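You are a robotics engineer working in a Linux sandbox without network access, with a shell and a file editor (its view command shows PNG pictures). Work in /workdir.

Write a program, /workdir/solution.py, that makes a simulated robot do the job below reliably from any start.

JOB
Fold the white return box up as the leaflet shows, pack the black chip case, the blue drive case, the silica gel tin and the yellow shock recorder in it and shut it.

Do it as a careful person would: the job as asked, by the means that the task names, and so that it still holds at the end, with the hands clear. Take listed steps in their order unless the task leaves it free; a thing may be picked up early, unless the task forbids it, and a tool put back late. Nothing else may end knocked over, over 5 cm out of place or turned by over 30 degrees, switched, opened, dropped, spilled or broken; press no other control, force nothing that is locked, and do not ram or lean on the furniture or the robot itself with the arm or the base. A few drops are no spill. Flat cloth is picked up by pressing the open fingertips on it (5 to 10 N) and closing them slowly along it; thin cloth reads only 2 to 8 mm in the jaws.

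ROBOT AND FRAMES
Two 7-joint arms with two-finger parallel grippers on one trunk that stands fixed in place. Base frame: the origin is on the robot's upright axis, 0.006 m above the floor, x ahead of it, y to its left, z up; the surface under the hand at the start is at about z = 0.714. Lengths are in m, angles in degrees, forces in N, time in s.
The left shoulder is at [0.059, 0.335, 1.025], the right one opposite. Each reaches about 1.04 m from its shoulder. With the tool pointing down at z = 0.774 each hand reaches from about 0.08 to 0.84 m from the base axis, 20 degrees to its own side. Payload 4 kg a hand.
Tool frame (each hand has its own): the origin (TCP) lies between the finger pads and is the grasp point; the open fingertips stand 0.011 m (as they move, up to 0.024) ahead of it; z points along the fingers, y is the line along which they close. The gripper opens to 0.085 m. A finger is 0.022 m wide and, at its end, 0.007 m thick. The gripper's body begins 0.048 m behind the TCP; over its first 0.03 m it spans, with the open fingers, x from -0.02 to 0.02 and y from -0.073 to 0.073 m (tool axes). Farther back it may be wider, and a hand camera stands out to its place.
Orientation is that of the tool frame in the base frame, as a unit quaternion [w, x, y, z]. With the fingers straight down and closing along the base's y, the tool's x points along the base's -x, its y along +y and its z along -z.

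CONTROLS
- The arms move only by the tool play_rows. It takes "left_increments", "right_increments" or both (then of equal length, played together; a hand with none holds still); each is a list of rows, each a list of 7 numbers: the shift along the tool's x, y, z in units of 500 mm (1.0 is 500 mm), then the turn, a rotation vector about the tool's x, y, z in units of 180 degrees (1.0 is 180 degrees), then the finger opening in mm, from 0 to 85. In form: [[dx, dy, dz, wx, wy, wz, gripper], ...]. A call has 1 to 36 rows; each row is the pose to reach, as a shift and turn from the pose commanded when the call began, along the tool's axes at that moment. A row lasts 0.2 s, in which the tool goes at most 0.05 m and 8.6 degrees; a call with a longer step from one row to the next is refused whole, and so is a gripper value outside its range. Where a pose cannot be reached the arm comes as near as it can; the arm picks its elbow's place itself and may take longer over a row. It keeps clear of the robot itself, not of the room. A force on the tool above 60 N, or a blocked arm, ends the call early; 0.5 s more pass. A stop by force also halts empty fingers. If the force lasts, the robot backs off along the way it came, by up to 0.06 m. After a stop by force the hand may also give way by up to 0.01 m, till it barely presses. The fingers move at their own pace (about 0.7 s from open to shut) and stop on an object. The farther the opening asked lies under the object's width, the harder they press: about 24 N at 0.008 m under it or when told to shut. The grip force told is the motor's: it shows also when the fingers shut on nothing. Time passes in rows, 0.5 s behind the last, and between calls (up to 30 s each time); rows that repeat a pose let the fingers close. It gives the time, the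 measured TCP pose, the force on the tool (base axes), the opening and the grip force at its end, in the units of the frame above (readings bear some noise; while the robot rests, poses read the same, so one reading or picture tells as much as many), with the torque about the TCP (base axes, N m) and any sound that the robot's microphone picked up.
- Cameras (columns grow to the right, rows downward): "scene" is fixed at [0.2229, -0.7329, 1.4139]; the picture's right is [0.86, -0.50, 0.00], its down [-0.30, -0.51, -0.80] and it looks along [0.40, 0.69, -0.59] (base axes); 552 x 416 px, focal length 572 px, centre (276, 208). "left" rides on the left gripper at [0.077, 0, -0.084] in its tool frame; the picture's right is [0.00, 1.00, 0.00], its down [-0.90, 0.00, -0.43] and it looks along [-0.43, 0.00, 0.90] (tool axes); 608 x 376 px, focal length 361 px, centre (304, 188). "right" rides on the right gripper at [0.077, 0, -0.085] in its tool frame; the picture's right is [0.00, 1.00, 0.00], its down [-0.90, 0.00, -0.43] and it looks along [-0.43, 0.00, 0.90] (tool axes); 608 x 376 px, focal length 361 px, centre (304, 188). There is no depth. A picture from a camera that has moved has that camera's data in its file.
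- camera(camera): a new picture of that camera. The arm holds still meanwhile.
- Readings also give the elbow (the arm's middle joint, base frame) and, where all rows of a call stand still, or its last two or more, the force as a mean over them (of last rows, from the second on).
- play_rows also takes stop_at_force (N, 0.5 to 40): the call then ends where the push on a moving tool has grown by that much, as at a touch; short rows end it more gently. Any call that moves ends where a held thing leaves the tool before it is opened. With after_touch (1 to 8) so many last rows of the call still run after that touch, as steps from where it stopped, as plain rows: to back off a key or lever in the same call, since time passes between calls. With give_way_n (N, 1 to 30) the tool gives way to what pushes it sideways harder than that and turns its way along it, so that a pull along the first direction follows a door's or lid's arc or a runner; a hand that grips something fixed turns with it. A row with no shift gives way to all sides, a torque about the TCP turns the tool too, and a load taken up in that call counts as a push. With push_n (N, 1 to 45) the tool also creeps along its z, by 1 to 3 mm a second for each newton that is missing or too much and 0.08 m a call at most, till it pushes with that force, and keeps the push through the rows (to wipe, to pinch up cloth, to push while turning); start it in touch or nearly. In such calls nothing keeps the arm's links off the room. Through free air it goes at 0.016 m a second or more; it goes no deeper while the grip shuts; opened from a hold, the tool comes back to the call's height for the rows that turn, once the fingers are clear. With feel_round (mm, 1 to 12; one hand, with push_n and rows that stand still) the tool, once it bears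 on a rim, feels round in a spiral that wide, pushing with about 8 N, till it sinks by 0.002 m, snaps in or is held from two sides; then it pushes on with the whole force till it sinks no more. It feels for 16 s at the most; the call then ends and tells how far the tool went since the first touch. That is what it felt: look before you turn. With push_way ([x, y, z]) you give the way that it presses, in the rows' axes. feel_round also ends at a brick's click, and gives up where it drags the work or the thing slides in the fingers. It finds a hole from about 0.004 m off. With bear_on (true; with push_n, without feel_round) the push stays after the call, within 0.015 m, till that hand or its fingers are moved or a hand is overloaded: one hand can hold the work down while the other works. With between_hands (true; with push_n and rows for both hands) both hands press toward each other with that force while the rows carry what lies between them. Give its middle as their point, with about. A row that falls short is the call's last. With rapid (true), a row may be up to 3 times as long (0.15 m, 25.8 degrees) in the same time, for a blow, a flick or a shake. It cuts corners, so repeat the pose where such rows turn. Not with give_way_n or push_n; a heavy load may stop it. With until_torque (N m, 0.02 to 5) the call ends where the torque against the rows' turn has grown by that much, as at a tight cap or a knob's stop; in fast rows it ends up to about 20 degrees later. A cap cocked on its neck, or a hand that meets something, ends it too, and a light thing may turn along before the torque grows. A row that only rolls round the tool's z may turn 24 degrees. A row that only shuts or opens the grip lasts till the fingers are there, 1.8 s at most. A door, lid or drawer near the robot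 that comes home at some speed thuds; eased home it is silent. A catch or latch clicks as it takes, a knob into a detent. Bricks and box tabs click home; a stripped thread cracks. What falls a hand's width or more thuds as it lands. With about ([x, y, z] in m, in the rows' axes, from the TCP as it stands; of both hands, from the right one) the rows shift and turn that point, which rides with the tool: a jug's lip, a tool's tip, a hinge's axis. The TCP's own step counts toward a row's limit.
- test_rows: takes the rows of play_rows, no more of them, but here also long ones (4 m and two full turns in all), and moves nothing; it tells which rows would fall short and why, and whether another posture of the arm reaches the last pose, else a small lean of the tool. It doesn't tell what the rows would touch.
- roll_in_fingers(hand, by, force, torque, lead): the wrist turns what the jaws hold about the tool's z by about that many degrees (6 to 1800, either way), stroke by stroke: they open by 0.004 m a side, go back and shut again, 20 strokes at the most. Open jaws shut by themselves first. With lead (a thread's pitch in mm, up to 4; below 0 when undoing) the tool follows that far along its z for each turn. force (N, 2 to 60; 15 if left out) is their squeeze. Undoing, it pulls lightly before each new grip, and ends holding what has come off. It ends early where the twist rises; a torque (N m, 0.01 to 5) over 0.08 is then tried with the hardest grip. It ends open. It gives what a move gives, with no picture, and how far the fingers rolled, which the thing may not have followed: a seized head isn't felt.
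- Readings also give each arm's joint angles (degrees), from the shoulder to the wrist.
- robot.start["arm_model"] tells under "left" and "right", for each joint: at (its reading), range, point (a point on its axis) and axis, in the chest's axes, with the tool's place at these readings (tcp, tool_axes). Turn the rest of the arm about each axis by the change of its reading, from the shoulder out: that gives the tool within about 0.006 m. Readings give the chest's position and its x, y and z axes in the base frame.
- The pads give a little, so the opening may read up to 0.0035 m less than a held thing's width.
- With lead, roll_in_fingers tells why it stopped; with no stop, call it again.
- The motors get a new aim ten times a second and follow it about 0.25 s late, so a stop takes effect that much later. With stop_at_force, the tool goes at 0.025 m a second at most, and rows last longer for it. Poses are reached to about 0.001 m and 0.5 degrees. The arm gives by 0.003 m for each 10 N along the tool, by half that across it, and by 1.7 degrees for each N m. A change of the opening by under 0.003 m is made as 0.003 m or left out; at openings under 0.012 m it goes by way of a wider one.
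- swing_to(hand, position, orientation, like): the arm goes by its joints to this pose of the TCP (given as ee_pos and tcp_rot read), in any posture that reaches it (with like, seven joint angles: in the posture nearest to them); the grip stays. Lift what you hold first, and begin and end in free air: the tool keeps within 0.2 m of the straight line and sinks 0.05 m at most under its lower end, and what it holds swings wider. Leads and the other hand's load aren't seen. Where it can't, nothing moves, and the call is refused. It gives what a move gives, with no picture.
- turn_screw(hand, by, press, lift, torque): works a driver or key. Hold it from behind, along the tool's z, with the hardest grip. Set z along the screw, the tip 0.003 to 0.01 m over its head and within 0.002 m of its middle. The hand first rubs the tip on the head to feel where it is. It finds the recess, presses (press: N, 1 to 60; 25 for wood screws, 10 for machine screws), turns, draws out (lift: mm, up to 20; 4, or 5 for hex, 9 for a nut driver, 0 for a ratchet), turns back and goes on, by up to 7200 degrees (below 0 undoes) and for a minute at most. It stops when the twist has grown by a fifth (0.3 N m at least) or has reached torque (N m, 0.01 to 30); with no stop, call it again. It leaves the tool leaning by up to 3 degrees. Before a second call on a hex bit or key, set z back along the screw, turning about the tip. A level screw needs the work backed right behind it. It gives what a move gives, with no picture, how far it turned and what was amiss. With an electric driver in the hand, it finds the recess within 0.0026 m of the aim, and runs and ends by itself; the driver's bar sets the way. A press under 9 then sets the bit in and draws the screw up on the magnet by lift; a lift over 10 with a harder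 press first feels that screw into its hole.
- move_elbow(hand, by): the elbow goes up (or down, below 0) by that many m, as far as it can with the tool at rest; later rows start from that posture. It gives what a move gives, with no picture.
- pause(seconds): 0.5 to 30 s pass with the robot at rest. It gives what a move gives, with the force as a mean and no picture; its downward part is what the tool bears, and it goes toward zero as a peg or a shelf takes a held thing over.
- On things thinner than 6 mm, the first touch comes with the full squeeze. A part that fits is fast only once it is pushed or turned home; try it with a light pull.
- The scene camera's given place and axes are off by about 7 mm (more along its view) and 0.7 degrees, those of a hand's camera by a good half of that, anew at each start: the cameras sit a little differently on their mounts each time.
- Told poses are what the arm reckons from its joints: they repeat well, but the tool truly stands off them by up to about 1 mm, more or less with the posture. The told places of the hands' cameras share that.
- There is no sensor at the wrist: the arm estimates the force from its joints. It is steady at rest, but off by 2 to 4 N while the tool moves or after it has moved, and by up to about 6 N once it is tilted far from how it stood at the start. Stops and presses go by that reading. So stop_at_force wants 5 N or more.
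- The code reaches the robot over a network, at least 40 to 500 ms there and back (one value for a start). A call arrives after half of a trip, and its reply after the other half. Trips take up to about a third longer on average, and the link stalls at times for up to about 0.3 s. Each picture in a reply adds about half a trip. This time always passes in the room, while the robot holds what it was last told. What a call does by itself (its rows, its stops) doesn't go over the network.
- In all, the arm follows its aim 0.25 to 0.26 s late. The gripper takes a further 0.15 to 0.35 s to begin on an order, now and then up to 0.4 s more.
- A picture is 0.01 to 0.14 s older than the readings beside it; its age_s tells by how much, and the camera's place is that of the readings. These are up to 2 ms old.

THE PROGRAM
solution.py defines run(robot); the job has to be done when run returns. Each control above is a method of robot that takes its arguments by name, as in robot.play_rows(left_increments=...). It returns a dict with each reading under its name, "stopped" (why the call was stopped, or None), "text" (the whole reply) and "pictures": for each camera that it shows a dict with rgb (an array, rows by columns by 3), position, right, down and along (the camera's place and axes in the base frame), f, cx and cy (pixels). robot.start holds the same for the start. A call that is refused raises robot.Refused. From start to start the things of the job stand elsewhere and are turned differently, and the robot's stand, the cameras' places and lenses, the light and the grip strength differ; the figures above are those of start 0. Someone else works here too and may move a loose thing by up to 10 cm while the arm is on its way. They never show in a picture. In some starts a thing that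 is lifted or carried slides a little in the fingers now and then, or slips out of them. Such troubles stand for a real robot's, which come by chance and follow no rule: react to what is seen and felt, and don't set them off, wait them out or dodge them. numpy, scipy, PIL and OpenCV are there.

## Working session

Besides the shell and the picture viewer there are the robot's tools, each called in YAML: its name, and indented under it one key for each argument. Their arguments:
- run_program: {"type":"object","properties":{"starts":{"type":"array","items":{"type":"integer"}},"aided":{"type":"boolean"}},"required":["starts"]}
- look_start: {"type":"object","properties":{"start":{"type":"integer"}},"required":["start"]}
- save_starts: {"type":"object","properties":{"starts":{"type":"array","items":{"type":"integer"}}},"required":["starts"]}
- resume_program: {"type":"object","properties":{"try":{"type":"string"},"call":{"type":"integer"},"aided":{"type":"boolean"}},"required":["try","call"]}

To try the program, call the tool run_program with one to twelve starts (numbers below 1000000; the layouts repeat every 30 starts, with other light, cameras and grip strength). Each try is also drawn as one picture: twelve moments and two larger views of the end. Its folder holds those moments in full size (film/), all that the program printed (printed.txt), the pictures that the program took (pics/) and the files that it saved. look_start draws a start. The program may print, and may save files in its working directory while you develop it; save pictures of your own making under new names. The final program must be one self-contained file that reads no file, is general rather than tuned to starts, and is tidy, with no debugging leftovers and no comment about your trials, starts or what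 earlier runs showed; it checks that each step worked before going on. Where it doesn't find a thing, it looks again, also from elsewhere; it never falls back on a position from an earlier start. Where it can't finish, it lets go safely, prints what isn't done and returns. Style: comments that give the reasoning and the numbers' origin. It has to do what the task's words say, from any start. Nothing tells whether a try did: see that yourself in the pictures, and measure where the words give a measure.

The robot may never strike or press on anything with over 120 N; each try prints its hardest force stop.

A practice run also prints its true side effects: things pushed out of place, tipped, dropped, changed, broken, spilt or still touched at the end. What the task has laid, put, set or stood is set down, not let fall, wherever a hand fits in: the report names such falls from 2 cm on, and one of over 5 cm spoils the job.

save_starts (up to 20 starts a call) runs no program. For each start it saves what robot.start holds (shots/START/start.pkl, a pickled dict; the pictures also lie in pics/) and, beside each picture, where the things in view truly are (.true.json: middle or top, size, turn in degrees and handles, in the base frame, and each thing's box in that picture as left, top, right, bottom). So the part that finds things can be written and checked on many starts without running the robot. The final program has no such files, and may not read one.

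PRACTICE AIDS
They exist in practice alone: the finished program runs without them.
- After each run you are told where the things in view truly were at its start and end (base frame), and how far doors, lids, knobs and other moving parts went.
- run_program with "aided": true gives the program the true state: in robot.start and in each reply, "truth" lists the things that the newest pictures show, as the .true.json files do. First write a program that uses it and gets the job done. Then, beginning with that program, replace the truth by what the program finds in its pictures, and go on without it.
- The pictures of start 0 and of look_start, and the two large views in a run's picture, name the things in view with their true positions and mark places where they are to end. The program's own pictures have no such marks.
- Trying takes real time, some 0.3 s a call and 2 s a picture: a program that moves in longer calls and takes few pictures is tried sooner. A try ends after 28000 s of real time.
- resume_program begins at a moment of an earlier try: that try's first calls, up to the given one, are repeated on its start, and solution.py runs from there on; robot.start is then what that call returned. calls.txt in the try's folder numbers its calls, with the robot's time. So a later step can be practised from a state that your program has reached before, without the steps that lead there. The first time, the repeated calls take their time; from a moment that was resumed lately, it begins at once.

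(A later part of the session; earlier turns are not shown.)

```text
truly, parts that move: white return box right back ear turns from 90 (shut) to 0 (open) degrees: 0 at the start, -71 to 162.7 on the way, 92.4 at the end; white return box right lid wing turns from 90 (shut) to 0 (open) degrees: 0 at the start, 0 to 152.9 on the way, 91.4 at the end; white return box left back ear turns from 90 (shut) to 0 (open) degrees: 0 at the start, -70 to 162.4 on the way, 92.5 at the end; white return box right side turns from 90 (shut) to 0 (open) degrees: 0 at the start, 0 to 158.5 on the way, 91.4 at the end; white return box left side turns from 90 (shut) to 0 (open) degrees: 0 at the start, 0 to 158.2 on the way, 91.4 at the end; white return box back wall turns from 90 (shut) to 0 (open) degrees: 0 at the start, -0.8 to 90.6 on the way, 87.8 at the end; white return box left lid wing turns from 90 (shut) to 0 (open) degrees: 0 at the start, 0 to 153.5 on the way, 91.8 at the end; white return box lid turns from 90 (shut) to 0 (open) degrees: -0 at the start, -0.7 to 93 on the way, 93 at the end
The box is folded, packed and shut.

start 15: the program ran to its end; ended at 822 s after 364 calls; force stops 0; side effects: none; picture: runs/066_start15/film.png
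truly, at the start (base frame, m): white return box middle [0.623, 0.098, 0.726], turned -24.0 degrees; black chip case middle [0.659, -0.163, 0.733], turned -38.0 degrees; white return box inside top [0.624, 0.099, 0.728], turned -24.0 degrees; blue drive case middle [0.745, -0.102, 0.733], turned -124.0 degrees; silica gel tin middle [0.789, -0.023, 0.733], turned -11.0 degrees; yellow shock recorder middle [0.835, 0.063, 0.734], turned -149.0 degrees; white return box left back ear middle [0.553, 0.252, 0.726], turned to 0.0 degrees (shut 90.0, open 0.0); white return box left side middle [0.507, 0.15, 0.726], turned to 0.0 degrees (shut 90.0, open 0.0); white return box left lid wing middle [0.608, 0.349, 0.726], turned to 0.0 degrees (shut 90.0, open 0.0); white return box back wall middle [0.669, 0.2, 0.726], turned to -0.0 degrees (shut 90.0, open 0.0); white return box left front ear middle [0.461, 0.047, 0.726], turned to -0.0 degrees (shut 90.0, open 0.0); white return box lid middle [0.713, 0.298, 0.726], turned to 0.0 degrees (shut 90.0, open 0.0); white return box inner wall middle [0.553, -0.057, 0.726], turned to -0.0 degrees (shut 90.0, open 0.0); white return box front wall middle [0.577, -0.005, 0.726], turned to -0.0 degrees (shut 90.0, open 0.0); white return box wall top middle [0.565, -0.031, 0.726], turned to -0.0 degrees (shut 90.0, open 0.0); white return box right front ear middle [0.693, -0.057, 0.726], turned to -0.0 degrees (shut 90.0, open 0.0)
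truly, at the end (base frame, m): white return box middle [0.464, -0.019, 0.726], turned -58.0 degrees; black chip case middle [0.485, 0.032, 0.736], turned -61.0 degrees; white return box inside top [0.465, -0.018, 0.728], turned -58.0 degrees; blue drive case middle [0.459, -0.069, 0.736], turned 122.0 degrees; silica gel tin middle [0.423, -0.001, 0.736], turned -29.0 degrees; yellow shock recorder middle [0.521, -0.036, 0.737], turned 120.0 degrees; white return box lid middle [0.47, -0.015, 0.776], turned to 92.9 degrees (shut 90.0, open 0.0); white return box right lid wing middle [0.519, -0.099, 0.756], turned to 90.7 degrees (shut 90.0, open 0.0); white return box wall top middle [0.393, -0.064, 0.777], turned to 86.2 degrees (shut 90.0, open 0.0); white return box right side middle [0.518, -0.104, 0.752], turned to 91.4 degrees (shut 90.0, open 0.0); white return box lid flap middle [0.4, -0.06, 0.754], turned to 86.9 degrees (shut 90.0, open 0.0); white return box inner wall middle [0.396, -0.062, 0.753], turned to 93.0 degrees (shut 90.0, open 0.0); white return box front wall middle [0.39, -0.066, 0.752], turned to 89.5 degrees (shut 90.0, open 0.0); white return box right back ear middle [0.572, -0.036, 0.751], turned to 91.6 degrees (shut 90.0, open 0.0); white return box back wall middle [0.538, 0.028, 0.752], turned to 87.7 degrees (shut 90.0, open 0.0); white return box left lid wing middle [0.416, 0.064, 0.756], turned to 92.0 degrees (shut 90.0, open 0.0)
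truly, parts that move: white return box left back ear turns from 90 (shut) to 0 (open) degrees: 0 at the start, -67.1 to 160.3 on the way, 91.7 at the end; white return box left side turns from 90 (shut) to 0 (open) degrees: 0 at the start, 0 to 157.3 on the way, 91.4 at the end; white return box left lid wing turns from 90 (shut) to 0 (open) degrees: 0 at the start, 0 to 153.8 on the way, 92 at the end; white return box back wall turns from 90 (shut) to 0 (open) degrees: -0 at the start, -0.1 to 90.6 on the way, 87.7 at the end; white return box left front ear turns from 90 (shut) to 0 (open) degrees: -0 at the start, -67.1 to 156.6 on the way, 89.6 at the end; white return box lid turns from 90 (shut) to 0 (open) degrees: 0 at the start, -0.7 to 92.9 on the way, 92.9 at the end; white return box inner wall turns from 90 (shut) to 0 (open) degrees: -0 at the start, -0 to 110.2 on the way, 93 at the end; white return box front wall turns from 90 (shut) to 0 (open) degrees: -0 at the start, -0.1 to 90.5 on the way, 89.5 at the end
The box is folded, packed and shut.

start 16: the program ran to its end; ended at 901 s after 394 calls; force stops 0; side effects: none; picture: runs/066_start16/film.png
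truly, at the start (base frame, m): white return box middle [0.498, 0.075, 0.731], turned -69.0 degrees; black chip case middle [0.616, -0.09, 0.738], turned 159.0 degrees; white return box inside top [0.5, 0.075, 0.733], turned -69.0 degrees; blue drive case middle [0.523, -0.127, 0.738], turned 12.0 degrees; silica gel tin middle [0.782, -0.039, 0.738], turned 22.0 degrees; yellow shock recorder middle [0.702, -0.063, 0.739], turned -55.0 degrees; white return box left side middle [0.453, 0.194, 0.731], turned to 0.0 degrees (shut 90.0, open 0.0); white return box left back ear middle [0.558, 0.233, 0.731], turned to 0.0 degrees (shut 90.0, open 0.0); white return box right front ear middle [0.438, -0.084, 0.731], turned to -0.0 degrees (shut 90.0, open 0.0); white return box right side middle [0.543, -0.044, 0.731], turned to 0.0 degrees (shut 90.0, open 0.0); white return box back wall middle [0.603, 0.115, 0.731], turned to -0.0 degrees (shut 90.0, open 0.0); white return box left front ear middle [0.348, 0.154, 0.731], turned to -0.0 degrees (shut 90.0, open 0.0); white return box left lid wing middle [0.665, 0.263, 0.731], turned to 0.0 degrees (shut 90.0, open 0.0); white return box right back ear middle [0.648, -0.004, 0.731], turned to 0.0 degrees (shut 90.0, open 0.0); folded blue t-shirt middle [0.733, -0.325, 0.759], turned -59.0 degrees; white return box front wall middle [0.393, 0.035, 0.731], turned to -0.0 degrees (shut 90.0, open 0.0)
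truly, at the end (base frame, m): white return box middle [0.468, 0.058, 0.731], turned -65.0 degrees; black chip case middle [0.461, 0.01, 0.741], turned -157.0 degrees; white return box inside top [0.47, 0.059, 0.733], turned -65.0 degrees; blue drive case middle [0.494, 0.105, 0.741], turned 22.0 degrees; silica gel tin middle [0.434, 0.082, 0.741], turned 20.0 degrees; yellow shock recorder middle [0.522, 0.033, 0.742], turned 22.0 degrees; white return box lid middle [0.475, 0.061, 0.781], turned to 93.0 degrees (shut 90.0, open 0.0); white return box right lid wing middle [0.512, -0.028, 0.761], turned to 91.1 degrees (shut 90.0, open 0.0); white return box wall top middle [0.392, 0.023, 0.783], turned to 86.0 degrees (shut 90.0, open 0.0); white return box right side middle [0.51, -0.034, 0.757], turned to 91.4 degrees (shut 90.0, open 0.0); white return box lid flap middle [0.4, 0.027, 0.759], turned to 86.8 degrees (shut 90.0, open 0.0); white return box inner wall middle [0.396, 0.025, 0.758], turned to 93.2 degrees (shut 90.0, open 0.0); white return box front wall middle [0.389, 0.022, 0.757], turned to 89.5 degrees (shut 90.0, open 0.0); white return box right back ear middle [0.573, 0.026, 0.756], turned to 92.6 degrees (shut 90.0, open 0.0); white return box back wall middle [0.548, 0.094, 0.757], turned to 87.8 degrees (shut 90.0, open 0.0); white return box left lid wing middle [0.432, 0.147, 0.761], turned to 91.4 degrees (shut 90.0, open 0.0)
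truly, parts that move: white return box left side turns from 90 (shut) to 0 (open) degrees: 0 at the start, 0 to 158.1 on the way, 91.4 at the end; white return box left back ear turns from 90 (shut) to 0 (open) degrees: 0 at the start, -69.7 to 159.8 on the way, 92.6 at the end; white return box right front ear turns from 90 (shut) to 0 (open) degrees: -0 at the start, -71.7 to 156.5 on the way, 89.6 at the end; white return box right side turns from 90 (shut) to 0 (open) degrees: 0 at the start, 0 to 158.7 on the way, 91.4 at the end; white return box back wall turns from 90 (shut) to 0 (open) degrees: -0 at the start, -1.4 to 90.6 on the way, 87.8 at the end; white return box left front ear turns from 90 (shut) to 0 (open) degrees: -0 at the start, -69.7 to 156.8 on the way, 89.6 at the end; white return box left lid wing turns from 90 (shut) to 0 (open) degrees: 0 at the start, 0 to 152.8 on the way, 91.4 at the end; white return box right back ear turns from 90 (shut) to 0 (open) degrees: 0 at the start, -71.7 to 164 on the way, 92.6 at the end
The box is folded, packed and shut.

start 17: the program ran to its end; ended at 817 s after 371 calls; force stops 0; side effects: none; picture: runs/066_start17/film.png
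truly, at the start (base frame, m): white return box middle [0.47, 0.129, 0.716], turned -78.0 degrees; black chip case middle [0.406, -0.107, 0.723], turned 152.0 degrees; white return box inside top [0.472, 0.13, 0.718], turned -78.0 degrees; blue drive case middle [0.505, -0.125, 0.723], turned 37.0 degrees; silica gel tin middle [0.59, -0.08, 0.723], turned 53.0 degrees; yellow shock recorder middle [0.66, -0.059, 0.724], turned -79.0 degrees; white return box back wall middle [0.58, 0.152, 0.716], turned to -0.0 degrees (shut 90.0, open 0.0); white return box left side middle [0.444, 0.254, 0.716], turned to 0.0 degrees (shut 90.0, open 0.0); white return box left back ear middle [0.554, 0.276, 0.716], turned to 0.0 degrees (shut 90.0, open 0.0); white return box front wall middle [0.36, 0.106, 0.716], turned to -0.0 degrees (shut 90.0, open 0.0); white return box lid middle [0.685, 0.174, 0.716], turned to 0.0 degrees (shut 90.0, open 0.0); white return box left front ear middle [0.334, 0.231, 0.716], turned to -0.0 degrees (shut 90.0, open 0.0); white return box right side middle [0.496, 0.005, 0.716], turned to 0.0 degrees (shut 90.0, open 0.0); white return box left lid wing middle [0.664, 0.289, 0.716], turned to 0.0 degrees (shut 90.0, open 0.0); white return box right back ear middle [0.605, 0.028, 0.716], turned to 0.0 degrees (shut 90.0, open 0.0); white return box wall top middle [0.332, 0.1, 0.716], turned to -0.0 degrees (shut 90.0, open 0.0)
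truly, at the end (base frame, m): white return box middle [0.45, 0.09, 0.716], turned -67.0 degrees; black chip case middle [0.476, 0.137, 0.726], turned -159.0 degrees; white return box inside top [0.451, 0.09, 0.718], turned -67.0 degrees; blue drive case middle [0.438, 0.04, 0.726], turned 113.0 degrees; silica gel tin middle [0.411, 0.114, 0.726], turned 50.0 degrees; yellow shock recorder middle [0.503, 0.064, 0.727], turned -159.0 degrees; white return box lid middle [0.456, 0.092, 0.767], turned to 92.4 degrees (shut 90.0, open 0.0); white return box wall top middle [0.373, 0.056, 0.768], turned to 84.7 degrees (shut 90.0, open 0.0); white return box right lid wing middle [0.492, 0.002, 0.747], turned to 90.9 degrees (shut 90.0, open 0.0); white return box right side middle [0.49, -0.003, 0.742], turned to 91.4 degrees (shut 90.0, open 0.0); white return box lid flap middle [0.381, 0.06, 0.746], turned to 87.3 degrees (shut 90.0, open 0.0); white return box inner wall middle [0.377, 0.058, 0.743], turned to 94.4 degrees (shut 90.0, open 0.0); white return box front wall middle [0.37, 0.055, 0.742], turned to 89.5 degrees (shut 90.0, open 0.0); white return box right back ear middle [0.554, 0.056, 0.741], turned to 92.6 degrees (shut 90.0, open 0.0); white return box back wall middle [0.53, 0.124, 0.742], turned to 87.8 degrees (shut 90.0, open 0.0); white return box left lid wing middle [0.415, 0.18, 0.747], turned to 91.6 degrees (shut 90.0, open 0.0)
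truly, parts that move: white return box back wall turns from 90 (shut) to 0 (open) degrees: -0 at the start, -1.7 to 90.6 on the way, 87.8 at the end; white return box left side turns from 90 (shut) to 0 (open) degrees: 0 at the start, 0 to 158.1 on the way, 91.5 at the end; white return box left back ear turns from 90 (shut) to 0 (open) degrees: 0 at the start, -69.5 to 160.8 on the way, 92.7 at the end; white return box front wall turns from 90 (shut) to 0 (open) degrees: -0 at the start, -0 to 90.5 on the way, 89.5 at the end; white return box lid turns from 90 (shut) to 0 (open) degrees: 0 at the start, -0.8 to 92.4 on the way, 92.4 at the end; white return box left front ear turns from 90 (shut) to 0 (open) degrees: -0 at the start, -69.5 to 156.9 on the way, 89.6 at the end; white return box right side turns from 90 (shut) to 0 (open) degrees: 0 at the start, 0 to 158.9 on the way, 91.4 at the end; white return box left lid wing turns from 90 (shut) to 0 (open) degrees: 0 at the start, -0.8 to 153.1 on the way, 91.6 at the end
The box is folded, packed and shut.

start 18: the program ran to its end; ended at 777 s after 354 calls; force stops 0; side effects: none; picture: runs/066_start18/film.png
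truly, at the start (base frame, m): white return box middle [0.419, 0.103, 0.725], turned -79.0 degrees; black chip case middle [0.414, -0.125, 0.732], turned -158.0 degrees; white return box inside top [0.421, 0.103, 0.726], turned -79.0 degrees; blue drive case middle [0.502, -0.097, 0.732], turned -20.0 degrees; silica gel tin middle [0.596, -0.11, 0.732], turned -88.0 degrees; yellow shock recorder middle [0.675, -0.042, 0.732], turned -167.0 degrees; white return box back wall middle [0.529, 0.125, 0.725], turned to -0.0 degrees (shut 90.0, open 0.0); white return box left back ear middle [0.504, 0.249, 0.725], turned to 0.0 degrees (shut 90.0, open 0.0); white return box lid middle [0.634, 0.145, 0.725], turned to -0.0 degrees (shut 90.0, open 0.0); white return box left lid wing middle [0.615, 0.261, 0.725], turned to 0.0 degrees (shut 90.0, open 0.0); white return box left side middle [0.394, 0.227, 0.725], turned to 0.0 degrees (shut 90.0, open 0.0); white return box right back ear middle [0.554, 0.0, 0.725], turned to 0.0 degrees (shut 90.0, open 0.0); folded blue t-shirt middle [0.626, -0.326, 0.753], turned -79.0 degrees; white return box right lid wing middle [0.66, 0.032, 0.725], turned to 0.0 degrees (shut 90.0, open 0.0); white return box right side middle [0.444, -0.022, 0.725], turned to 0.0 degrees (shut 90.0, open 0.0); folded blue t-shirt middle [0.642, -0.317, 0.732], turned -81.0 degrees
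truly, at the end (base frame, m): white return box middle [0.454, 0.109, 0.725], turned -72.0 degrees; black chip case middle [0.484, 0.154, 0.735], turned -165.0 degrees; white return box inside top [0.456, 0.11, 0.726], turned -72.0 degrees; blue drive case middle [0.437, 0.062, 0.735], turned -73.0 degrees; silica gel tin middle [0.418, 0.135, 0.735], turned -75.0 degrees; yellow shock recorder middle [0.502, 0.078, 0.735], turned -165.0 degrees; white return box right lid wing middle [0.488, 0.018, 0.755], turned to 91.4 degrees (shut 90.0, open 0.0); white return box lid middle [0.461, 0.111, 0.775], turned to 93.1 degrees (shut 90.0, open 0.0); white return box wall top middle [0.375, 0.084, 0.776], turned to 86.9 degrees (shut 90.0, open 0.0); white return box right side middle [0.485, 0.013, 0.751], turned to 91.4 degrees (shut 90.0, open 0.0); white return box lid flap middle [0.383, 0.086, 0.752], turned to 86.7 degrees (shut 90.0, open 0.0); white return box inner wall middle [0.378, 0.085, 0.751], turned to 92.3 degrees (shut 90.0, open 0.0); white return box front wall middle [0.372, 0.083, 0.751], turned to 89.5 degrees (shut 90.0, open 0.0); white return box right back ear middle [0.555, 0.065, 0.75], turned to 91.6 degrees (shut 90.0, open 0.0); white return box back wall middle [0.538, 0.136, 0.751], turned to 87.7 degrees (shut 90.0, open 0.0); white return box left lid wing middle [0.429, 0.202, 0.755], turned to 91.3 degrees (shut 90.0, open 0.0)
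truly, parts that move: white return box back wall turns from 90 (shut) to 0 (open) degrees: -0 at the start, -1.6 to 90.6 on the way, 87.7 at the end; white return box left back ear turns from 90 (shut) to 0 (open) degrees: 0 at the start, -72.5 to 159.7 on the way, 91.5 at the end; white return box lid turns from 90 (shut) to 0 (open) degrees: -0 at the start, -0.8 to 93.1 on the way, 93.1 at the end; white return box left lid wing turns from 90 (shut) to 0 (open) degrees: 0 at the start, 0 to 152.7 on the way, 91.3 at the end; white return box left side turns from 90 (shut) to 0 (open) degrees: 0 at the start, 0 to 159 on the way, 91.3 at the end; white return box right back ear turns from 90 (shut) to 0 (open) degrees: 0 at the start, -72.3 to 162.5 on the way, 91.6 at the end; white return box right lid wing turns from 90 (shut) to 0 (open) degrees: 0 at the start, 0 to 152.9 on the way, 91.4 at the end; white return box right side turns from 90 (shut) to 0 (open) degrees: 0 at the start, 0 to 158.9 on the way, 91.4 at the end
The box is folded, packed and shut.

start 19: the program ran to its end; ended at 1009 s after 414 calls; force stops 0; side effects: none; picture: runs/066_start19/film.png
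truly, at the start (base frame, m): white return box middle [0.563, 0.111, 0.714], turned -65.0 degrees; black chip case middle [0.489, -0.15, 0.721], turned -86.0 degrees; white return box inside top [0.565, 0.112, 0.715], turned -65.0 degrees; blue drive case middle [0.594, -0.133, 0.721], turned 89.0 degrees; silica gel tin middle [0.666, -0.079, 0.721], turned -81.0 degrees; yellow shock recorder middle [0.781, -0.031, 0.721], turned -101.0 degrees; white return box left side middle [0.51, 0.226, 0.714], turned to 0.0 degrees (shut 90.0, open 0.0); white return box left front ear middle [0.408, 0.179, 0.714], turned to -0.0 degrees (shut 90.0, open 0.0); white return box left back ear middle [0.612, 0.273, 0.714], turned to 0.0 degrees (shut 90.0, open 0.0); white return box front wall middle [0.462, 0.064, 0.714], turned to -0.0 degrees (shut 90.0, open 0.0); white return box wall top middle [0.435, 0.052, 0.714], turned to -0.0 degrees (shut 90.0, open 0.0); white return box back wall middle [0.665, 0.158, 0.714], turned to -0.0 degrees (shut 90.0, open 0.0); white return box inner wall middle [0.41, 0.04, 0.714], turned to -0.0 degrees (shut 90.0, open 0.0); white return box right side middle [0.617, -0.005, 0.714], turned to 0.0 degrees (shut 90.0, open 0.0); white return box right front ear middle [0.515, -0.051, 0.714], turned to -0.0 degrees (shut 90.0, open 0.0); white return box left lid wing middle [0.717, 0.31, 0.714], turned to 0.0 degrees (shut 90.0, open 0.0)
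truly, at the end (base frame, m): white return box middle [0.486, 0.065, 0.714], turned -64.0 degrees; black chip case middle [0.509, 0.114, 0.724], turned -66.0 degrees; white return box inside top [0.488, 0.066, 0.715], turned -64.0 degrees; blue drive case middle [0.475, 0.016, 0.724], turned 116.0 degrees; silica gel tin middle [0.447, 0.09, 0.724], turned -94.0 degrees; yellow shock recorder middle [0.539, 0.043, 0.724], turned -157.0 degrees; white return box lid middle [0.492, 0.069, 0.764], turned to 92.7 degrees (shut 90.0, open 0.0); white return box right lid wing middle [0.532, -0.02, 0.744], turned to 91.0 degrees (shut 90.0, open 0.0); white return box wall top middle [0.411, 0.029, 0.765], turned to 84.9 degrees (shut 90.0, open 0.0); white return box right side middle [0.531, -0.025, 0.739], turned to 91.5 degrees (shut 90.0, open 0.0); white return box lid flap middle [0.419, 0.032, 0.742], turned to 87.1 degrees (shut 90.0, open 0.0); white return box inner wall middle [0.415, 0.03, 0.74], turned to 94.2 degrees (shut 90.0, open 0.0); white return box front wall middle [0.408, 0.027, 0.739], turned to 89.5 degrees (shut 90.0, open 0.0); white return box right back ear middle [0.591, 0.037, 0.738], turned to 93.1 degrees (shut 90.0, open 0.0); white return box back wall middle [0.565, 0.104, 0.739], turned to 87.8 degrees (shut 90.0, open 0.0); white return box left lid wing middle [0.447, 0.154, 0.744], turned to 92.0 degrees (shut 90.0, open 0.0)
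truly, parts that move: white return box left side turns from 90 (shut) to 0 (open) degrees: 0 at the start, 0 to 158.7 on the way, 91.5 at the end; white return box left front ear turns from 90 (shut) to 0 (open) degrees: -0 at the start, -71.5 to 156.7 on the way, 89.6 at the end; white return box left back ear turns from 90 (shut) to 0 (open) degrees: 0 at the start, -71.5 to 162 on the way, 93.2 at the end; white return box front wall turns from 90 (shut) to 0 (open) degrees: -0 at the start, -0 to 90.6 on the way, 89.5 at the end; white return box wall top turns from 90 (shut) to 0 (open) degrees: -0 at the start, -3.3 to 91 on the way, 84.9 at the end; white return box back wall turns from 90 (shut) to 0 (open) degrees: -0 at the start, -1.5 to 90.6 on the way, 87.8 at the end; white return box inner wall turns from 90 (shut) to 0 (open) degrees: -0 at the start, -0 to 110.6 on the way, 94.2 at the end; white return box right side turns from 90 (shut) to 0 (open) degrees: 0 at the start, 0 to 158.4 on the way, 91.5 at the end
Trouble: the front wall stands at 38 degrees
Trouble: the right arm cannot get there
The box is folded, packed and shut.

start 20: the program ran to its end; ended at 609 s after 314 calls; force stops 0; side effects: rb chips on the floor; picture: runs/066_start20/film.png
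truly, at the start (base frame, m): white return box middle [0.566, 0.117, 0.728], turned -51.0 degrees; black chip case middle [0.558, -0.153, 0.735], turned 141.0 degrees; white return box inside top [0.567, 0.118, 0.729], turned -51.0 degrees; blue drive case middle [0.752, -0.054, 0.735], turned -26.0 degrees; silica gel tin middle [0.666, -0.088, 0.735], turned 140.0 degrees; yellow shock recorder middle [0.829, -0.013, 0.735], turned 17.0 degrees; white return box left side middle [0.487, 0.216, 0.728], turned to 0.0 degrees (shut 90.0, open 0.0); white return box left front ear middle [0.399, 0.146, 0.728], turned to -0.0 degrees (shut 90.0, open 0.0); white return box left back ear middle [0.574, 0.286, 0.728], turned to 0.0 degrees (shut 90.0, open 0.0); white return box front wall middle [0.478, 0.047, 0.728], turned to -0.0 degrees (shut 90.0, open 0.0); white return box back wall middle [0.654, 0.187, 0.728], turned to -0.0 degrees (shut 90.0, open 0.0); white return box wall top middle [0.456, 0.029, 0.728], turned to -0.0 degrees (shut 90.0, open 0.0); white return box right front ear middle [0.558, -0.052, 0.728], turned to -0.0 degrees (shut 90.0, open 0.0); white return box inner wall middle [0.434, 0.011, 0.728], turned to -0.0 degrees (shut 90.0, open 0.0); white return box right side middle [0.646, 0.018, 0.728], turned to 0.0 degrees (shut 90.0, open 0.0); white return box left lid wing middle [0.667, 0.347, 0.728], turned to 0.0 degrees (shut 90.0, open 0.0)
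truly, at the end (base frame, m): white return box middle [0.522, -0.012, 0.728], turned -50.0 degrees; black chip case middle [0.529, -0.555, 0.015], turned 118.0 degrees; white return box inside top [0.523, -0.011, 0.729], turned -50.0 degrees; blue drive case middle [0.757, -0.065, 0.735], turned -16.0 degrees; silica gel tin middle [0.674, -0.102, 0.735], turned 143.0 degrees; yellow shock recorder middle [0.834, -0.019, 0.735], turned 28.0 degrees; white return box left side middle [0.457, 0.065, 0.753], turned to 91.5 degrees (shut 90.0, open 0.0); white return box left back ear middle [0.537, 0.096, 0.753], turned to 93.5 degrees (shut 90.0, open 0.0); white return box left lid wing middle [0.616, 0.221, 0.728], turned to 0.1 degrees (shut 90.0, open 0.0); folded blue t-shirt middle [0.874, -0.258, 0.756], turned -54.0 degrees; folded blue t-shirt middle [0.885, -0.244, 0.735], turned -57.0 degrees; white return box back wall middle [0.608, 0.061, 0.728], turned to 0.0 degrees (shut 90.0, open 0.0); white return box wall top middle [0.458, -0.066, 0.779], turned to 87.3 degrees (shut 90.0, open 0.0); white return box inner wall middle [0.461, -0.063, 0.754], turned to 91.9 degrees (shut 90.0, open 0.0); white return box lid middle [0.689, 0.13, 0.728], turned to -0.0 degrees (shut 90.0, open 0.0); white return box right side middle [0.587, -0.089, 0.753], turned to 91.5 degrees (shut 90.0, open 0.0)
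truly, parts that move: white return box left side turns from 90 (shut) to 0 (open) degrees: 0 at the start, 0 to 158.1 on the way, 91.5 at the end; white return box left front ear turns from 90 (shut) to 0 (open) degrees: -0 at the start, -69.7 to 154.5 on the way, 89.6 at the end; white return box left back ear turns from 90 (shut) to 0 (open) degrees: 0 at the start, -69.7 to 160.3 on the way, 93.5 at the end; white return box front wall turns from 90 (shut) to 0 (open) degrees: -0 at the start, -13.5 to 90.7 on the way, 89.5 at the end; white return box back wall turns from 90 (shut) to 0 (open) degrees: -0 at the start, -1.1 to 0.7 on the way, 0 at the end; white return box wall top turns from 90 (shut) to 0 (open) degrees: -0 at the start, -0.3 to 88.7 on the way, 87.3 at the end; white return box right front ear turns from 90 (shut) to 0 (open) degrees: -0 at the start, -70.1 to 163.9 on the way, 89.6 at the end; white return box inner wall turns from 90 (shut) to 0 (open) degrees: -0 at the start, -0 to 135.8 on the way, 91.9 at the end
Trouble: something is under the right hand
Trouble: the black chip case is not found
Trouble: the black chip case is not found

start 21: the program ran to its end; ended at 759 s after 355 calls; force stops 0; side effects: none; picture: runs/066_start21/film.png
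truly, at the start (base frame, m): white return box middle [0.452, 0.122, 0.722], turned -65.0 degrees; black chip case middle [0.322, -0.115, 0.729], turned -79.0 degrees; white return box inside top [0.454, 0.123, 0.724], turned -65.0 degrees; blue drive case middle [0.436, -0.115, 0.729], turned 87.0 degrees; silica gel tin middle [0.703, -0.103, 0.729], turned -159.0 degrees; yellow shock recorder middle [0.623, -0.104, 0.73], turned -82.0 degrees; white return box back wall middle [0.554, 0.17, 0.722], turned to -0.0 degrees (shut 90.0, open 0.0); white return box right back ear middle [0.608, 0.055, 0.722], turned to 0.0 degrees (shut 90.0, open 0.0); folded blue t-shirt middle [0.526, -0.35, 0.75], turned -81.0 degrees; white return box left back ear middle [0.499, 0.284, 0.722], turned to 0.0 degrees (shut 90.0, open 0.0); white return box lid middle [0.65, 0.216, 0.722], turned to -0.0 degrees (shut 90.0, open 0.0); white return box right side middle [0.507, 0.007, 0.722], turned to 0.0 degrees (shut 90.0, open 0.0); white return box left side middle [0.398, 0.237, 0.722], turned to 0.0 degrees (shut 90.0, open 0.0); folded blue t-shirt middle [0.542, -0.343, 0.73], turned -84.0 degrees; white return box right front ear middle [0.405, -0.041, 0.722], turned to -0.0 degrees (shut 90.0, open 0.0); white return box right lid wing middle [0.703, 0.111, 0.722], turned to 0.0 degrees (shut 90.0, open 0.0)
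truly, at the end (base frame, m): white return box middle [0.433, 0.091, 0.722], turned -59.0 degrees; black chip case middle [0.491, 0.071, 0.732], turned -62.0 degrees; white return box inside top [0.434, 0.092, 0.724], turned -59.0 degrees; blue drive case middle [0.394, 0.109, 0.732], turned 118.0 degrees; silica gel tin middle [0.428, 0.042, 0.732], turned 147.0 degrees; yellow shock recorder middle [0.456, 0.14, 0.733], turned -153.0 degrees; white return box lid middle [0.439, 0.094, 0.773], turned to 92.5 degrees (shut 90.0, open 0.0); white return box right lid wing middle [0.486, 0.01, 0.753], turned to 90.9 degrees (shut 90.0, open 0.0); white return box wall top middle [0.361, 0.048, 0.774], turned to 86.6 degrees (shut 90.0, open 0.0); white return box right side middle [0.485, 0.004, 0.748], turned to 91.4 degrees (shut 90.0, open 0.0); white return box lid flap middle [0.368, 0.052, 0.752], turned to 87.2 degrees (shut 90.0, open 0.0); white return box inner wall middle [0.365, 0.05, 0.749], turned to 92.6 degrees (shut 90.0, open 0.0); white return box front wall middle [0.359, 0.046, 0.748], turned to 89.5 degrees (shut 90.0, open 0.0); white return box right back ear middle [0.541, 0.071, 0.747], turned to 92.1 degrees (shut 90.0, open 0.0); white return box back wall middle [0.508, 0.136, 0.748], turned to 87.7 degrees (shut 90.0, open 0.0); white return box left back ear middle [0.466, 0.195, 0.747], turned to 92.2 degrees (shut 90.0, open 0.0)
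truly, parts that move: white return box back wall turns from 90 (shut) to 0 (open) degrees: -0 at the start, -1.2 to 90.6 on the way, 87.7 at the end; white return box right back ear turns from 90 (shut) to 0 (open) degrees: 0 at the start, -72.4 to 162.5 on the way, 92.1 at the end; white return box left back ear turns from 90 (shut) to 0 (open) degrees: 0 at the start, -71.5 to 160.4 on the way, 92.2 at the end; white return box lid turns from 90 (shut) to 0 (open) degrees: -0 at the start, -0.7 to 92.5 on the way, 92.5 at the end; white return box right side turns from 90 (shut) to 0 (open) degrees: 0 at the start, 0 to 159 on the way, 91.4 at the end; white return box left side turns from 90 (shut) to 0 (open) degrees: 0 at the start, 0 to 158.7 on the way, 91.5 at the end; white return box right front ear turns from 90 (shut) to 0 (open) degrees: -0 at the start, -72.4 to 166.2 on the way, 89.6 at the end; white return box right lid wing turns from 90 (shut) to 0 (open) degrees: 0 at the start, -0.2 to 152 on the way, 90.9 at the end
The box is folded, packed and shut.
```

```bash
cd /workdir; ls; ls runs 2>/dev/null | tail -15; wc -l src/*.py
```

```text
dev
pics
runs
shots
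solution.py
src
start0
tmp
065_start3
065_start4
065_start5
065_start6
065_start8
066_start11
066_start13
066_start14
066_start15
066_start16
066_start17
066_start18
066_start19
066_start20
066_start21
  156 src/a_base.py
  375 src/b_card.py
  122 src/c_scene.py
  151 src/d_arms.py
  191 src/e_bench.py
  361 src/f_tray.py
  130 src/g_pack.py
  290 src/h_lid.py
   56 src/z_run.py
 1832 total
```

```bash
cd /workdir; cat src/a_base.py src/c_scene.py src/d_arms.py
```

```text
"""Fold the white return box, pack the four parts in it and shut it.

Lengths are in mm, angles in degrees and forces in N; metres appear only where
the robot is spoken to.  The box frame has its origin on the table under the
middle of the box's floor, x toward the lid, y to the left and z up.

The card keeps only about 0.6 of the angle that a crease was bent to, and a
crease takes about 0.3 N m while the whole box weighs about 1 N.  So every
crease is bent well past where it is to stay, and one hand always holds the box
while the other works.  A hinged model of the card is fitted to the hand
cameras' pictures before and after each step.
"""
import re
from collections import namedtuple

import cv2
import numpy as np
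from scipy import ndimage
from scipy.optimize import linear_sum_assignment
from scipy.spatial.distance import cdist
from scipy.spatial.transform import Rotation

X, Y, Z = np.eye(3)
HANDS = ('left', 'right')
SIDE = {'left': 1, 'right': -1}
OTHER = {'left': 'right', 'right': 'left'}


class Failed(Exception):
    """A step could not be done."""


class OutOfReach(Failed):
    """An arm could not follow its path."""


# ------------------------------------------------------------------ geometry

def vec(*values):
    return np.array(values, float)


def unit(v):
    return v / np.maximum(np.linalg.norm(v, axis=-1, keepdims=True), 1e-9)


def cos(angle):
    return np.cos(np.radians(angle))


def sin(angle):
    return np.sin(np.radians(angle))


def heading(v):
    return np.degrees(np.arctan2(v[1], v[0]))


def wrap(angle, period=360):
    return (angle + period / 2) % period - period / 2


def turn(axis, angle):
    return cv2.Rodrigues(unit(axis) * np.radians(angle))[0]


def rotation_vector(R):
    return Rotation.from_matrix(R).as_rotvec(degrees=True)


def arc(outward, angle):
    """The level direction `outward`, raised by the angle."""
    return outward * cos(angle) + Z * sin(angle)


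def level(v):
    return v * [1, 1, 0]


def excess(value):
    return np.maximum(value, 0)


def steps(first, last, step):
    """Evenly spaced values from first to last, at most step apart."""
    return np.linspace(first, last, int(np.ceil(abs(last - first) / step)) + 1)


def grid(*axes):
    return np.stack(np.meshgrid(*axes, indexing='ij'), -1).reshape(-1, len(axes))


def placed(points, places):
    """The points turned and shifted to each of the places (x, y, yaw)."""
    c, s = cos(places[:, 2:]), sin(places[:, 2:])
    x, y, z = np.asarray(points, float).T
    return np.stack([c * x - s * y + places[:, :1], s * x + c * y + places[:, 1:2],
                     z + 0 * c], -1)


# ---------------------------------------------------------------- the gripper

Pose = namedtuple('Pose', 'tcp R grip')
FINGER_WIDTH, FINGER_THICKNESS = 22, 7
OPEN = 85


def tip_ahead(grip):
    """The fingertips swing forward from 11 to 24 mm past the TCP as they close."""
    return np.interp(grip, [0, 20, 35, 50, 65, 75, 85], [24, 23.8, 22.7, 20.7, 17.5, 14.7, 11])


def tip_of(pose):
    return pose.tcp + pose.R[:, 2] * tip_ahead(pose.grip)


def shifted(pose, by):
    return pose._replace(tcp=pose.tcp + by)


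def opened(pose, grip):
    return pose._replace(grip=grip)


def backed(pose, distance):
    return shifted(pose, -distance * pose.R[:, 2])


def dip(R):
    """How far the lower corner of a leaning fingertip lies below its middle."""
    return FINGER_WIDTH / 2 * abs(R[2, 0])


def tool(camera, lean=0 * X):
    """Tool axes for fingers that point down, with the hand's camera on the given side.

    The hand's body leans toward `lean`, by as many degrees as that is long.
    """
    angle = np.linalg.norm(lean)
    z = -Z * cos(angle) - unit(lean) * sin(angle)
    x = unit(camera - z * (camera @ z))
    return np.column_stack([x, np.cross(z, x), z])


def hand_balls(pose, with_body):
    """Centres and radii of balls that together cover a hand."""
    tip, half = tip_ahead(pose.grip), pose.grip / 2
    balls = [(x, half + out, tip - back, radius) for x in (-6, 6)
             for out, back, radius in ((4, 4, 8), (6, 16, 10), (7, 30, 11), (12, 46, 16))]
    balls += [(0, 52, -62, 24)]
    if with_body:
        balls += [(0, 0, z, 50) for z in (-85, -135, -190, -250, -310)] + [(68, 25, -100, 34)]
    balls = np.array([(x, k * y, z, r) for x, y, z, r in balls for k in (1, -1)])
    return pose.tcp + balls[:, :3] @ pose.R.T, balls[:, 3]


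# -------------------------------------------------------- the parts, the table

# face: rectangles (colour, length, width, shift across), each painted over the one before
Part = namedtuple('Part', 'length width round face')
PART_HEIGHT = 17
PARTS = {
    'black chip case': Part(51, 51, False, [('dark', 51, 51, 0), ('light', 37, 32, 0), ('red', 37, 6, 13)]),
    'blue drive case': Part(68, 32, False, [('plain', 76, 40, 0), ('blue', 68, 32, 0), ('plain', 51, 23, 0)]),
    'silica gel tin': Part(46, 46, True, [('plain', 38, 30, 0), ('orange', 30, 19, 0)]),
    'yellow shock recorder': Part(60, 36, False,
                                  [('plain', 68, 44, 0), ('yellow', 60, 36, 0), ('plain', 43, 21, 0)]),
}
HUES = {'red': (2, 10), 'orange': (19, 11), 'yellow': (44, 12), 'blue': (224, 20)}
Sighting = namedtuple('Sighting', 'score at yaw')


def level_square(middle, half, step):
    ticks = steps(-half, half, step)
    return middle + grid(ticks, ticks, [0]).reshape(len(ticks), len(ticks), 3)


def colours_of(rgb, step):
    """For each colour's name, how well each pixel (step mm wide) answers to it, from 0 to 1."""
    hue, saturation, value = cv2.split(cv2.cvtColor(rgb + 10, cv2.COLOR_RGB2HSV))
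    # Glare pales a colour but leaves the difference between its channels.
    vivid = np.clip(np.maximum((saturation - 0.24) / 0.2, (saturation * value - 25) / 20), 0, 1)
    colours = {name: vivid * np.clip(2.5 - 2 * abs(wrap(hue - middle)) / width, 0, 1)
               for name, (middle, width) in HUES.items()}
    light = np.clip((value / ndimage.maximum_filter(value, int(30 / step)) - 0.45) / 0.2, 0, 1)
    return {**colours, 'plain': 1 - vivid, 'light': light * (1 - vivid), 'dark': 1 - light}


def match_face(part, view, middle, half, step, yaws):
    """The best sighting of the part's top in a level square round middle."""
    points = level_square(middle, half, step)
    rgb, seen = view.from_above(points)
    colours = colours_of(rgb, step)
    best = Sighting(0, middle, 0)
    for yaw in yaws:
        along, across, _ = np.moveaxis(level_square(0, 42, step) @ turn(Z, yaw), 2, 0)
        taken, score = np.zeros(along.shape, bool), 1
        for colour, length, width, shift in part.face[::-1]:
            zone = (abs(along) < length / 2) & (abs(across - shift) < width / 2) & ~taken
            taken |= zone
            score = score * abs(cv2.filter2D(colours[colour] * seen, -1, zone / zone.sum(),
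                                             borderType=cv2.BORDER_CONSTANT)) ** (1 / len(part.face))
        if score.max() > best.score:
            best = Sighting(score.max(), points.reshape(-1, 3)[score.argmax()], yaw)
    return best


def find_part(part, views, middle, half):
    """Where the views show the part's top, which is level with middle; None if nowhere."""
    sightings = []
    for view in views:
        rough = match_face(part, view, middle, half, 3, range(0, 360, 15))
        sightings.append(match_face(part, view, rough.at, 54, 1, rough.yaw + steps(-12, 12, 2)))
    best = max(sightings, key=lambda sighting: sighting.score)
    return best if best.score > 0.66 else None


class Table:
    """The table's near and left edges, and whatever else lies on it round the flat blank."""

    STEP = 3
    DEPTH = 700     # measured in pictures; a raised board stands over the far edge

    def __init__(self, box, views, sightings):
        self.points = level_square(box.origin, 600, self.STEP)
        flat = self.points.reshape(-1, 3)
        known = box.hides(box.origin + 1e6 * Z, flat).reshape(self.points.shape[:2])
        known = ndimage.binary_dilation(known, iterations=3)
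        pictures = [view.from_above(self.points) for view in views]
        pictures = [(rgb, seen & ~known) for rgb, seen in pictures]
        self.edges = self.find_edges(box, pictures)
        for sighting in sightings:
            known |= np.linalg.norm((self.points - sighting.at)[..., :2], axis=2) < 60
        top = (self.margin(self.points) > 25) & ~known
        taken = np.zeros(top.shape, bool)
        for rgb, seen in pictures:
            grey = rgb.mean(2)
            unlike = (colours_of(rgb, self.STEP)['plain'] < 0.3) | (grey > 1.6 * np.median(grey[seen & top]))
            taken |= ndimage.binary_opening(unlike & seen & top, iterations=3)
        self.free = self.STEP * ndimage.distance_transform_edt(~taken)

    def find_edges(self, box, pictures):
        """(outward normal, distance) of two white rims at right angles to each other."""
        ridges = []
        for rgb, seen in pictures:
            bright = np.log(rgb.mean(2) + 5)
            ridge = bright - ndimage.grey_opening(bright, 9)
            ridges.append(self.points[(ridge > 0.15) & ndimage.binary_erosion(seen, iterations=2)])
        ridges = np.concatenate(ridges) - box.origin

        def best_line(angle):
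            normal = turn(Z, angle) @ X
            counts, limits = np.histogram(ridges @ normal, steps(0, 600, 2))
            counts = np.convolve(counts, [-0.5] * 6 + [1] * 6 + [-0.5] * 6, 'same')
            return counts.max(), (normal, box.origin @ normal + limits[counts.argmax()] + 6)

        corners = [(best_line(angle + 90), best_line(angle + 180))
                   for angle in box['yaw'] + steps(-45, 45, 0.5)]
        return [edge for _, edge in max(corners, key=lambda pair: pair[0][0] + pair[1][0])]

    def margin(self, points):
        """How far the points lie inside the table's edges."""
        return np.min([distance - points @ normal for normal, distance in self.edges], 0)

    def short_of_board(self, points):
        normal, distance = self.edges[1]
        return self.DEPTH - (distance - points @ normal)

    def brink(self, points):
        """From 0 to 1, how likely a fingertip set down just outside these points slips off the table."""
        return np.interp(self.margin(points), [-14, -6, 16, 24], [0, 1, 1, 0])

    def clearance(self, points):
        """How far the points lie from things that are not part of the job."""
        cells = np.rint((points - self.points[0, 0])[..., :2] / self.STEP).astype(int)
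        return self.free[tuple(np.moveaxis(np.clip(cells, 0, len(self.free) - 1), -1, 0))]


# ------------------------------------------------------------------- the arms

SHOULDER = {hand: vec(59, 335 * k, 1025) for hand, k in SIDE.items()}
WRIST = 310                 # from the TCP back to the wrist, by the arm's model
REACH = 735                 # from the shoulder to the wrist with the elbow straight
CAMERA = vec(77, 0, -84)    # the hand's camera in tool axes
CAMERA_TILT = 25.5


def wrist_of(pose):
    return backed(pose, WRIST).tcp


def stretch(hand, pose):
    return np.linalg.norm(wrist_of(pose) - SHOULDER[hand])


def strain(hand, wrists):
    """How far these places of the wrist lie outside easy reach, or too near the trunk."""
    distance = np.linalg.norm(wrists - SHOULDER[hand], axis=-1)
    return (excess(distance - (REACH - 40)) / 2 + 2 * excess(distance - (REACH - 10))
            + excess(270 - distance) + excess(220 - wrists[..., 0]))


def lean_and_roll(hand, pose, last_joint=0):
    """The tool's lean as a rotation vector, and its camera's heading once it stands upright.

    The last joint ends where the camera points at the elbow, about 20 degrees
    outside the shoulder, so the heading is counted from the opposite side.
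    """
    lean = unit(np.cross(-Z, pose.R[:, 2])) * np.arccos(np.clip(-pose.R[2, 2], -1, 1))
    near = heading(pose.tcp - SHOULDER[hand]) - (20 + last_joint) * SIDE[hand]
    return lean, near + wrap(heading(pose.R[:, 0] @ cv2.Rodrigues(lean)[0]) - near)


def crossing(hand, first, last, last_joint):
    """Poses along a straight line, rolling the way that the last joint allows."""
    (lean, roll), (last_lean, last_roll) = lean_and_roll(hand, first, last_joint), lean_and_roll(hand, last)
    count = 2 + int(max(abs(last_roll - roll) / 45, np.linalg.norm(last.tcp - first.tcp) / 50))
    return [Pose(first.tcp + t * (last.tcp - first.tcp),
                 cv2.Rodrigues(lean + t * (last_lean - lean))[0]
                 @ turn(Z, roll + t * (last_roll - roll)) @ tool(X),
                 last.grip if t else first.grip) for t in np.linspace(0, 1, count)]


class Arms:
    """Moves the hands.  `at` holds their measured poses, `aim` the commanded ones.

    The arms are soft (about 2 N a mm downward), so a steady push is an aim
    that lies some millimetres inside the work.
    """

    def __init__(self, robot):
        self.robot, self.clicks = robot, 0
        self.take(robot.start)
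        self.aim = dict(self.at)

    def take(self, reply):
        self.at = {hand: Pose(1000 * np.array(reply[hand + '_ee_pos']),
                              Rotation.from_quat(np.roll(reply[hand + '_tcp_rot'], -1)).as_matrix(),
                              np.clip(1000 * reply[hand + '_gripper_width'], 0, OPEN))
                   for hand in HANDS}
        self.force = {hand: np.array(reply[hand + '_wrist_force']) for hand in HANDS}
        self.joints = {hand: reply[hand + '_joint angles'] for hand in HANDS}
        self.elbow = {hand: 1000 * np.array(reply[hand + '_elbow']) for hand in HANDS}
        self.clicks += reply['text'].count('click')

    def is_twisted(self, hand):
        """Whether the elbow has sunk below the shoulder, or the wrist has flipped over."""
        return self.elbow[hand][2] < SHOULDER[hand][2] - 25 or self.joints[hand][5] < -45

    def adopt(self, hand):
        self.aim[hand] = opened(self.at[hand], self.aim[hand].grip)

    def rows(self, paths):
        def row(aim, pose):
            return vec(*(pose.tcp - aim.tcp) @ aim.R / 500, *rotation_vector(aim.R.T @ pose.R) / 180,
                       pose.grip).tolist()

        return {hand + '_increments': [row(self.aim[hand], pose) for pose in path[:36]]
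                for hand, path in paths.items()}

    def can(self, hand, path):
        sample = [path[int(k)] for k in np.unique(np.linspace(0, len(path) - 1, 36).round())]
        return 'fall short' not in self.robot.test_rows(**self.rows({hand: sample}))['text']

    def fill_in(self, paths, step):
        """The paths cut into rows of at most step mm and 8 degrees, in time with each other."""
        filled = {hand: [self.aim[hand]] for hand in paths}
        for goals in zip(*paths.values()):
            legs = [(path, path[-1], goal, rotation_vector(path[-1].R.T @ goal.R))
                    for path, goal in zip(filled.values(), goals)]
            count = 1 + int(max(max(np.linalg.norm(goal.tcp - first.tcp) / step, np.linalg.norm(swing) / 8)
                                for _, first, goal, swing in legs))
            for path, first, goal, swing in legs:
                path += [Pose(first.tcp + t * (goal.tcp - first.tcp),
                              first.R @ turn(swing, t * np.linalg.norm(swing)), goal.grip)
                         for t in np.arange(1, count + 1) / count]
        return {hand: path[1:] for hand, path in filled.items()}

    def move(self, paths, step=40, carrying=False, **options):
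        """Moves the hands through their paths, at most step mm in each 0.2 s.

        The robot also reports a lost load when card slides off an empty
        finger, which is a failure only when something is being carried.
        A stop takes the push off both hands, so the idle one has to press anew.
        """
        while all(paths.values()):
            paths = self.fill_in(paths, step)
            reply = self.robot.play_rows(**self.rows(paths), **options)
            self.take(reply)
            trouble = reply['stopped'] or ('out of reach' if 'out of reach' in reply['text'] else '')
            row = re.search(r'row (\d+)', trouble)
            done = int(row.group(1)) if row else 36
            idle = {hand: [aim] for hand, aim in self.aim.items() if hand not in paths}
            self.aim.update({hand: path[:done][-1] for hand, path in paths.items()})
            if trouble:
                for hand in HANDS if reply['stopped'] else paths:
                    self.adopt(hand)
                if carrying or 'left the tool' not in trouble:
                    raise Failed(trouble) if reply['stopped'] else OutOfReach(trouble)
                if idle:
                    self.move(idle, 5)
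            paths = {hand: path[done - bool(trouble):] for hand, path in paths.items()}

    def grip(self, hand, width):
        self.move({hand: [opened(self.aim[hand], width)] * 3})

    def holds(self, hand):
        return self.at[hand].grip > self.aim[hand].grip + 1.5

    def bear(self, hand, force, free):
        """Shifts the aim till the work pushes back with that force; `free` was read out of touch."""
        for _ in range(3):
            lacking = force - (self.force[hand] - free)
            if np.linalg.norm(lacking) > 5:
                self.move({hand: [shifted(self.aim[hand], -lacking * [0.6, 0.6, 0.4])]}, 4)
            if self.force[hand][2] - free[2] < 0.4 * force[2]:
                raise Failed(f'the {hand} fingertips do not bear on the card')

    def swing(self, hand, pose):
        """Goes to the pose in a posture with the elbow high."""
        self.take(self.robot.swing_to(
            hand=hand, position=(pose.tcp / 1000).tolist(), like=[-20, 25, -50, 65, 20, 80, 50],
            orientation=np.roll(Rotation.from_matrix(pose.R).as_quat(), 1).tolist()))
        self.adopt(hand)

    def wait(self, seconds):
        self.take(self.robot.pause(seconds=seconds))
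```

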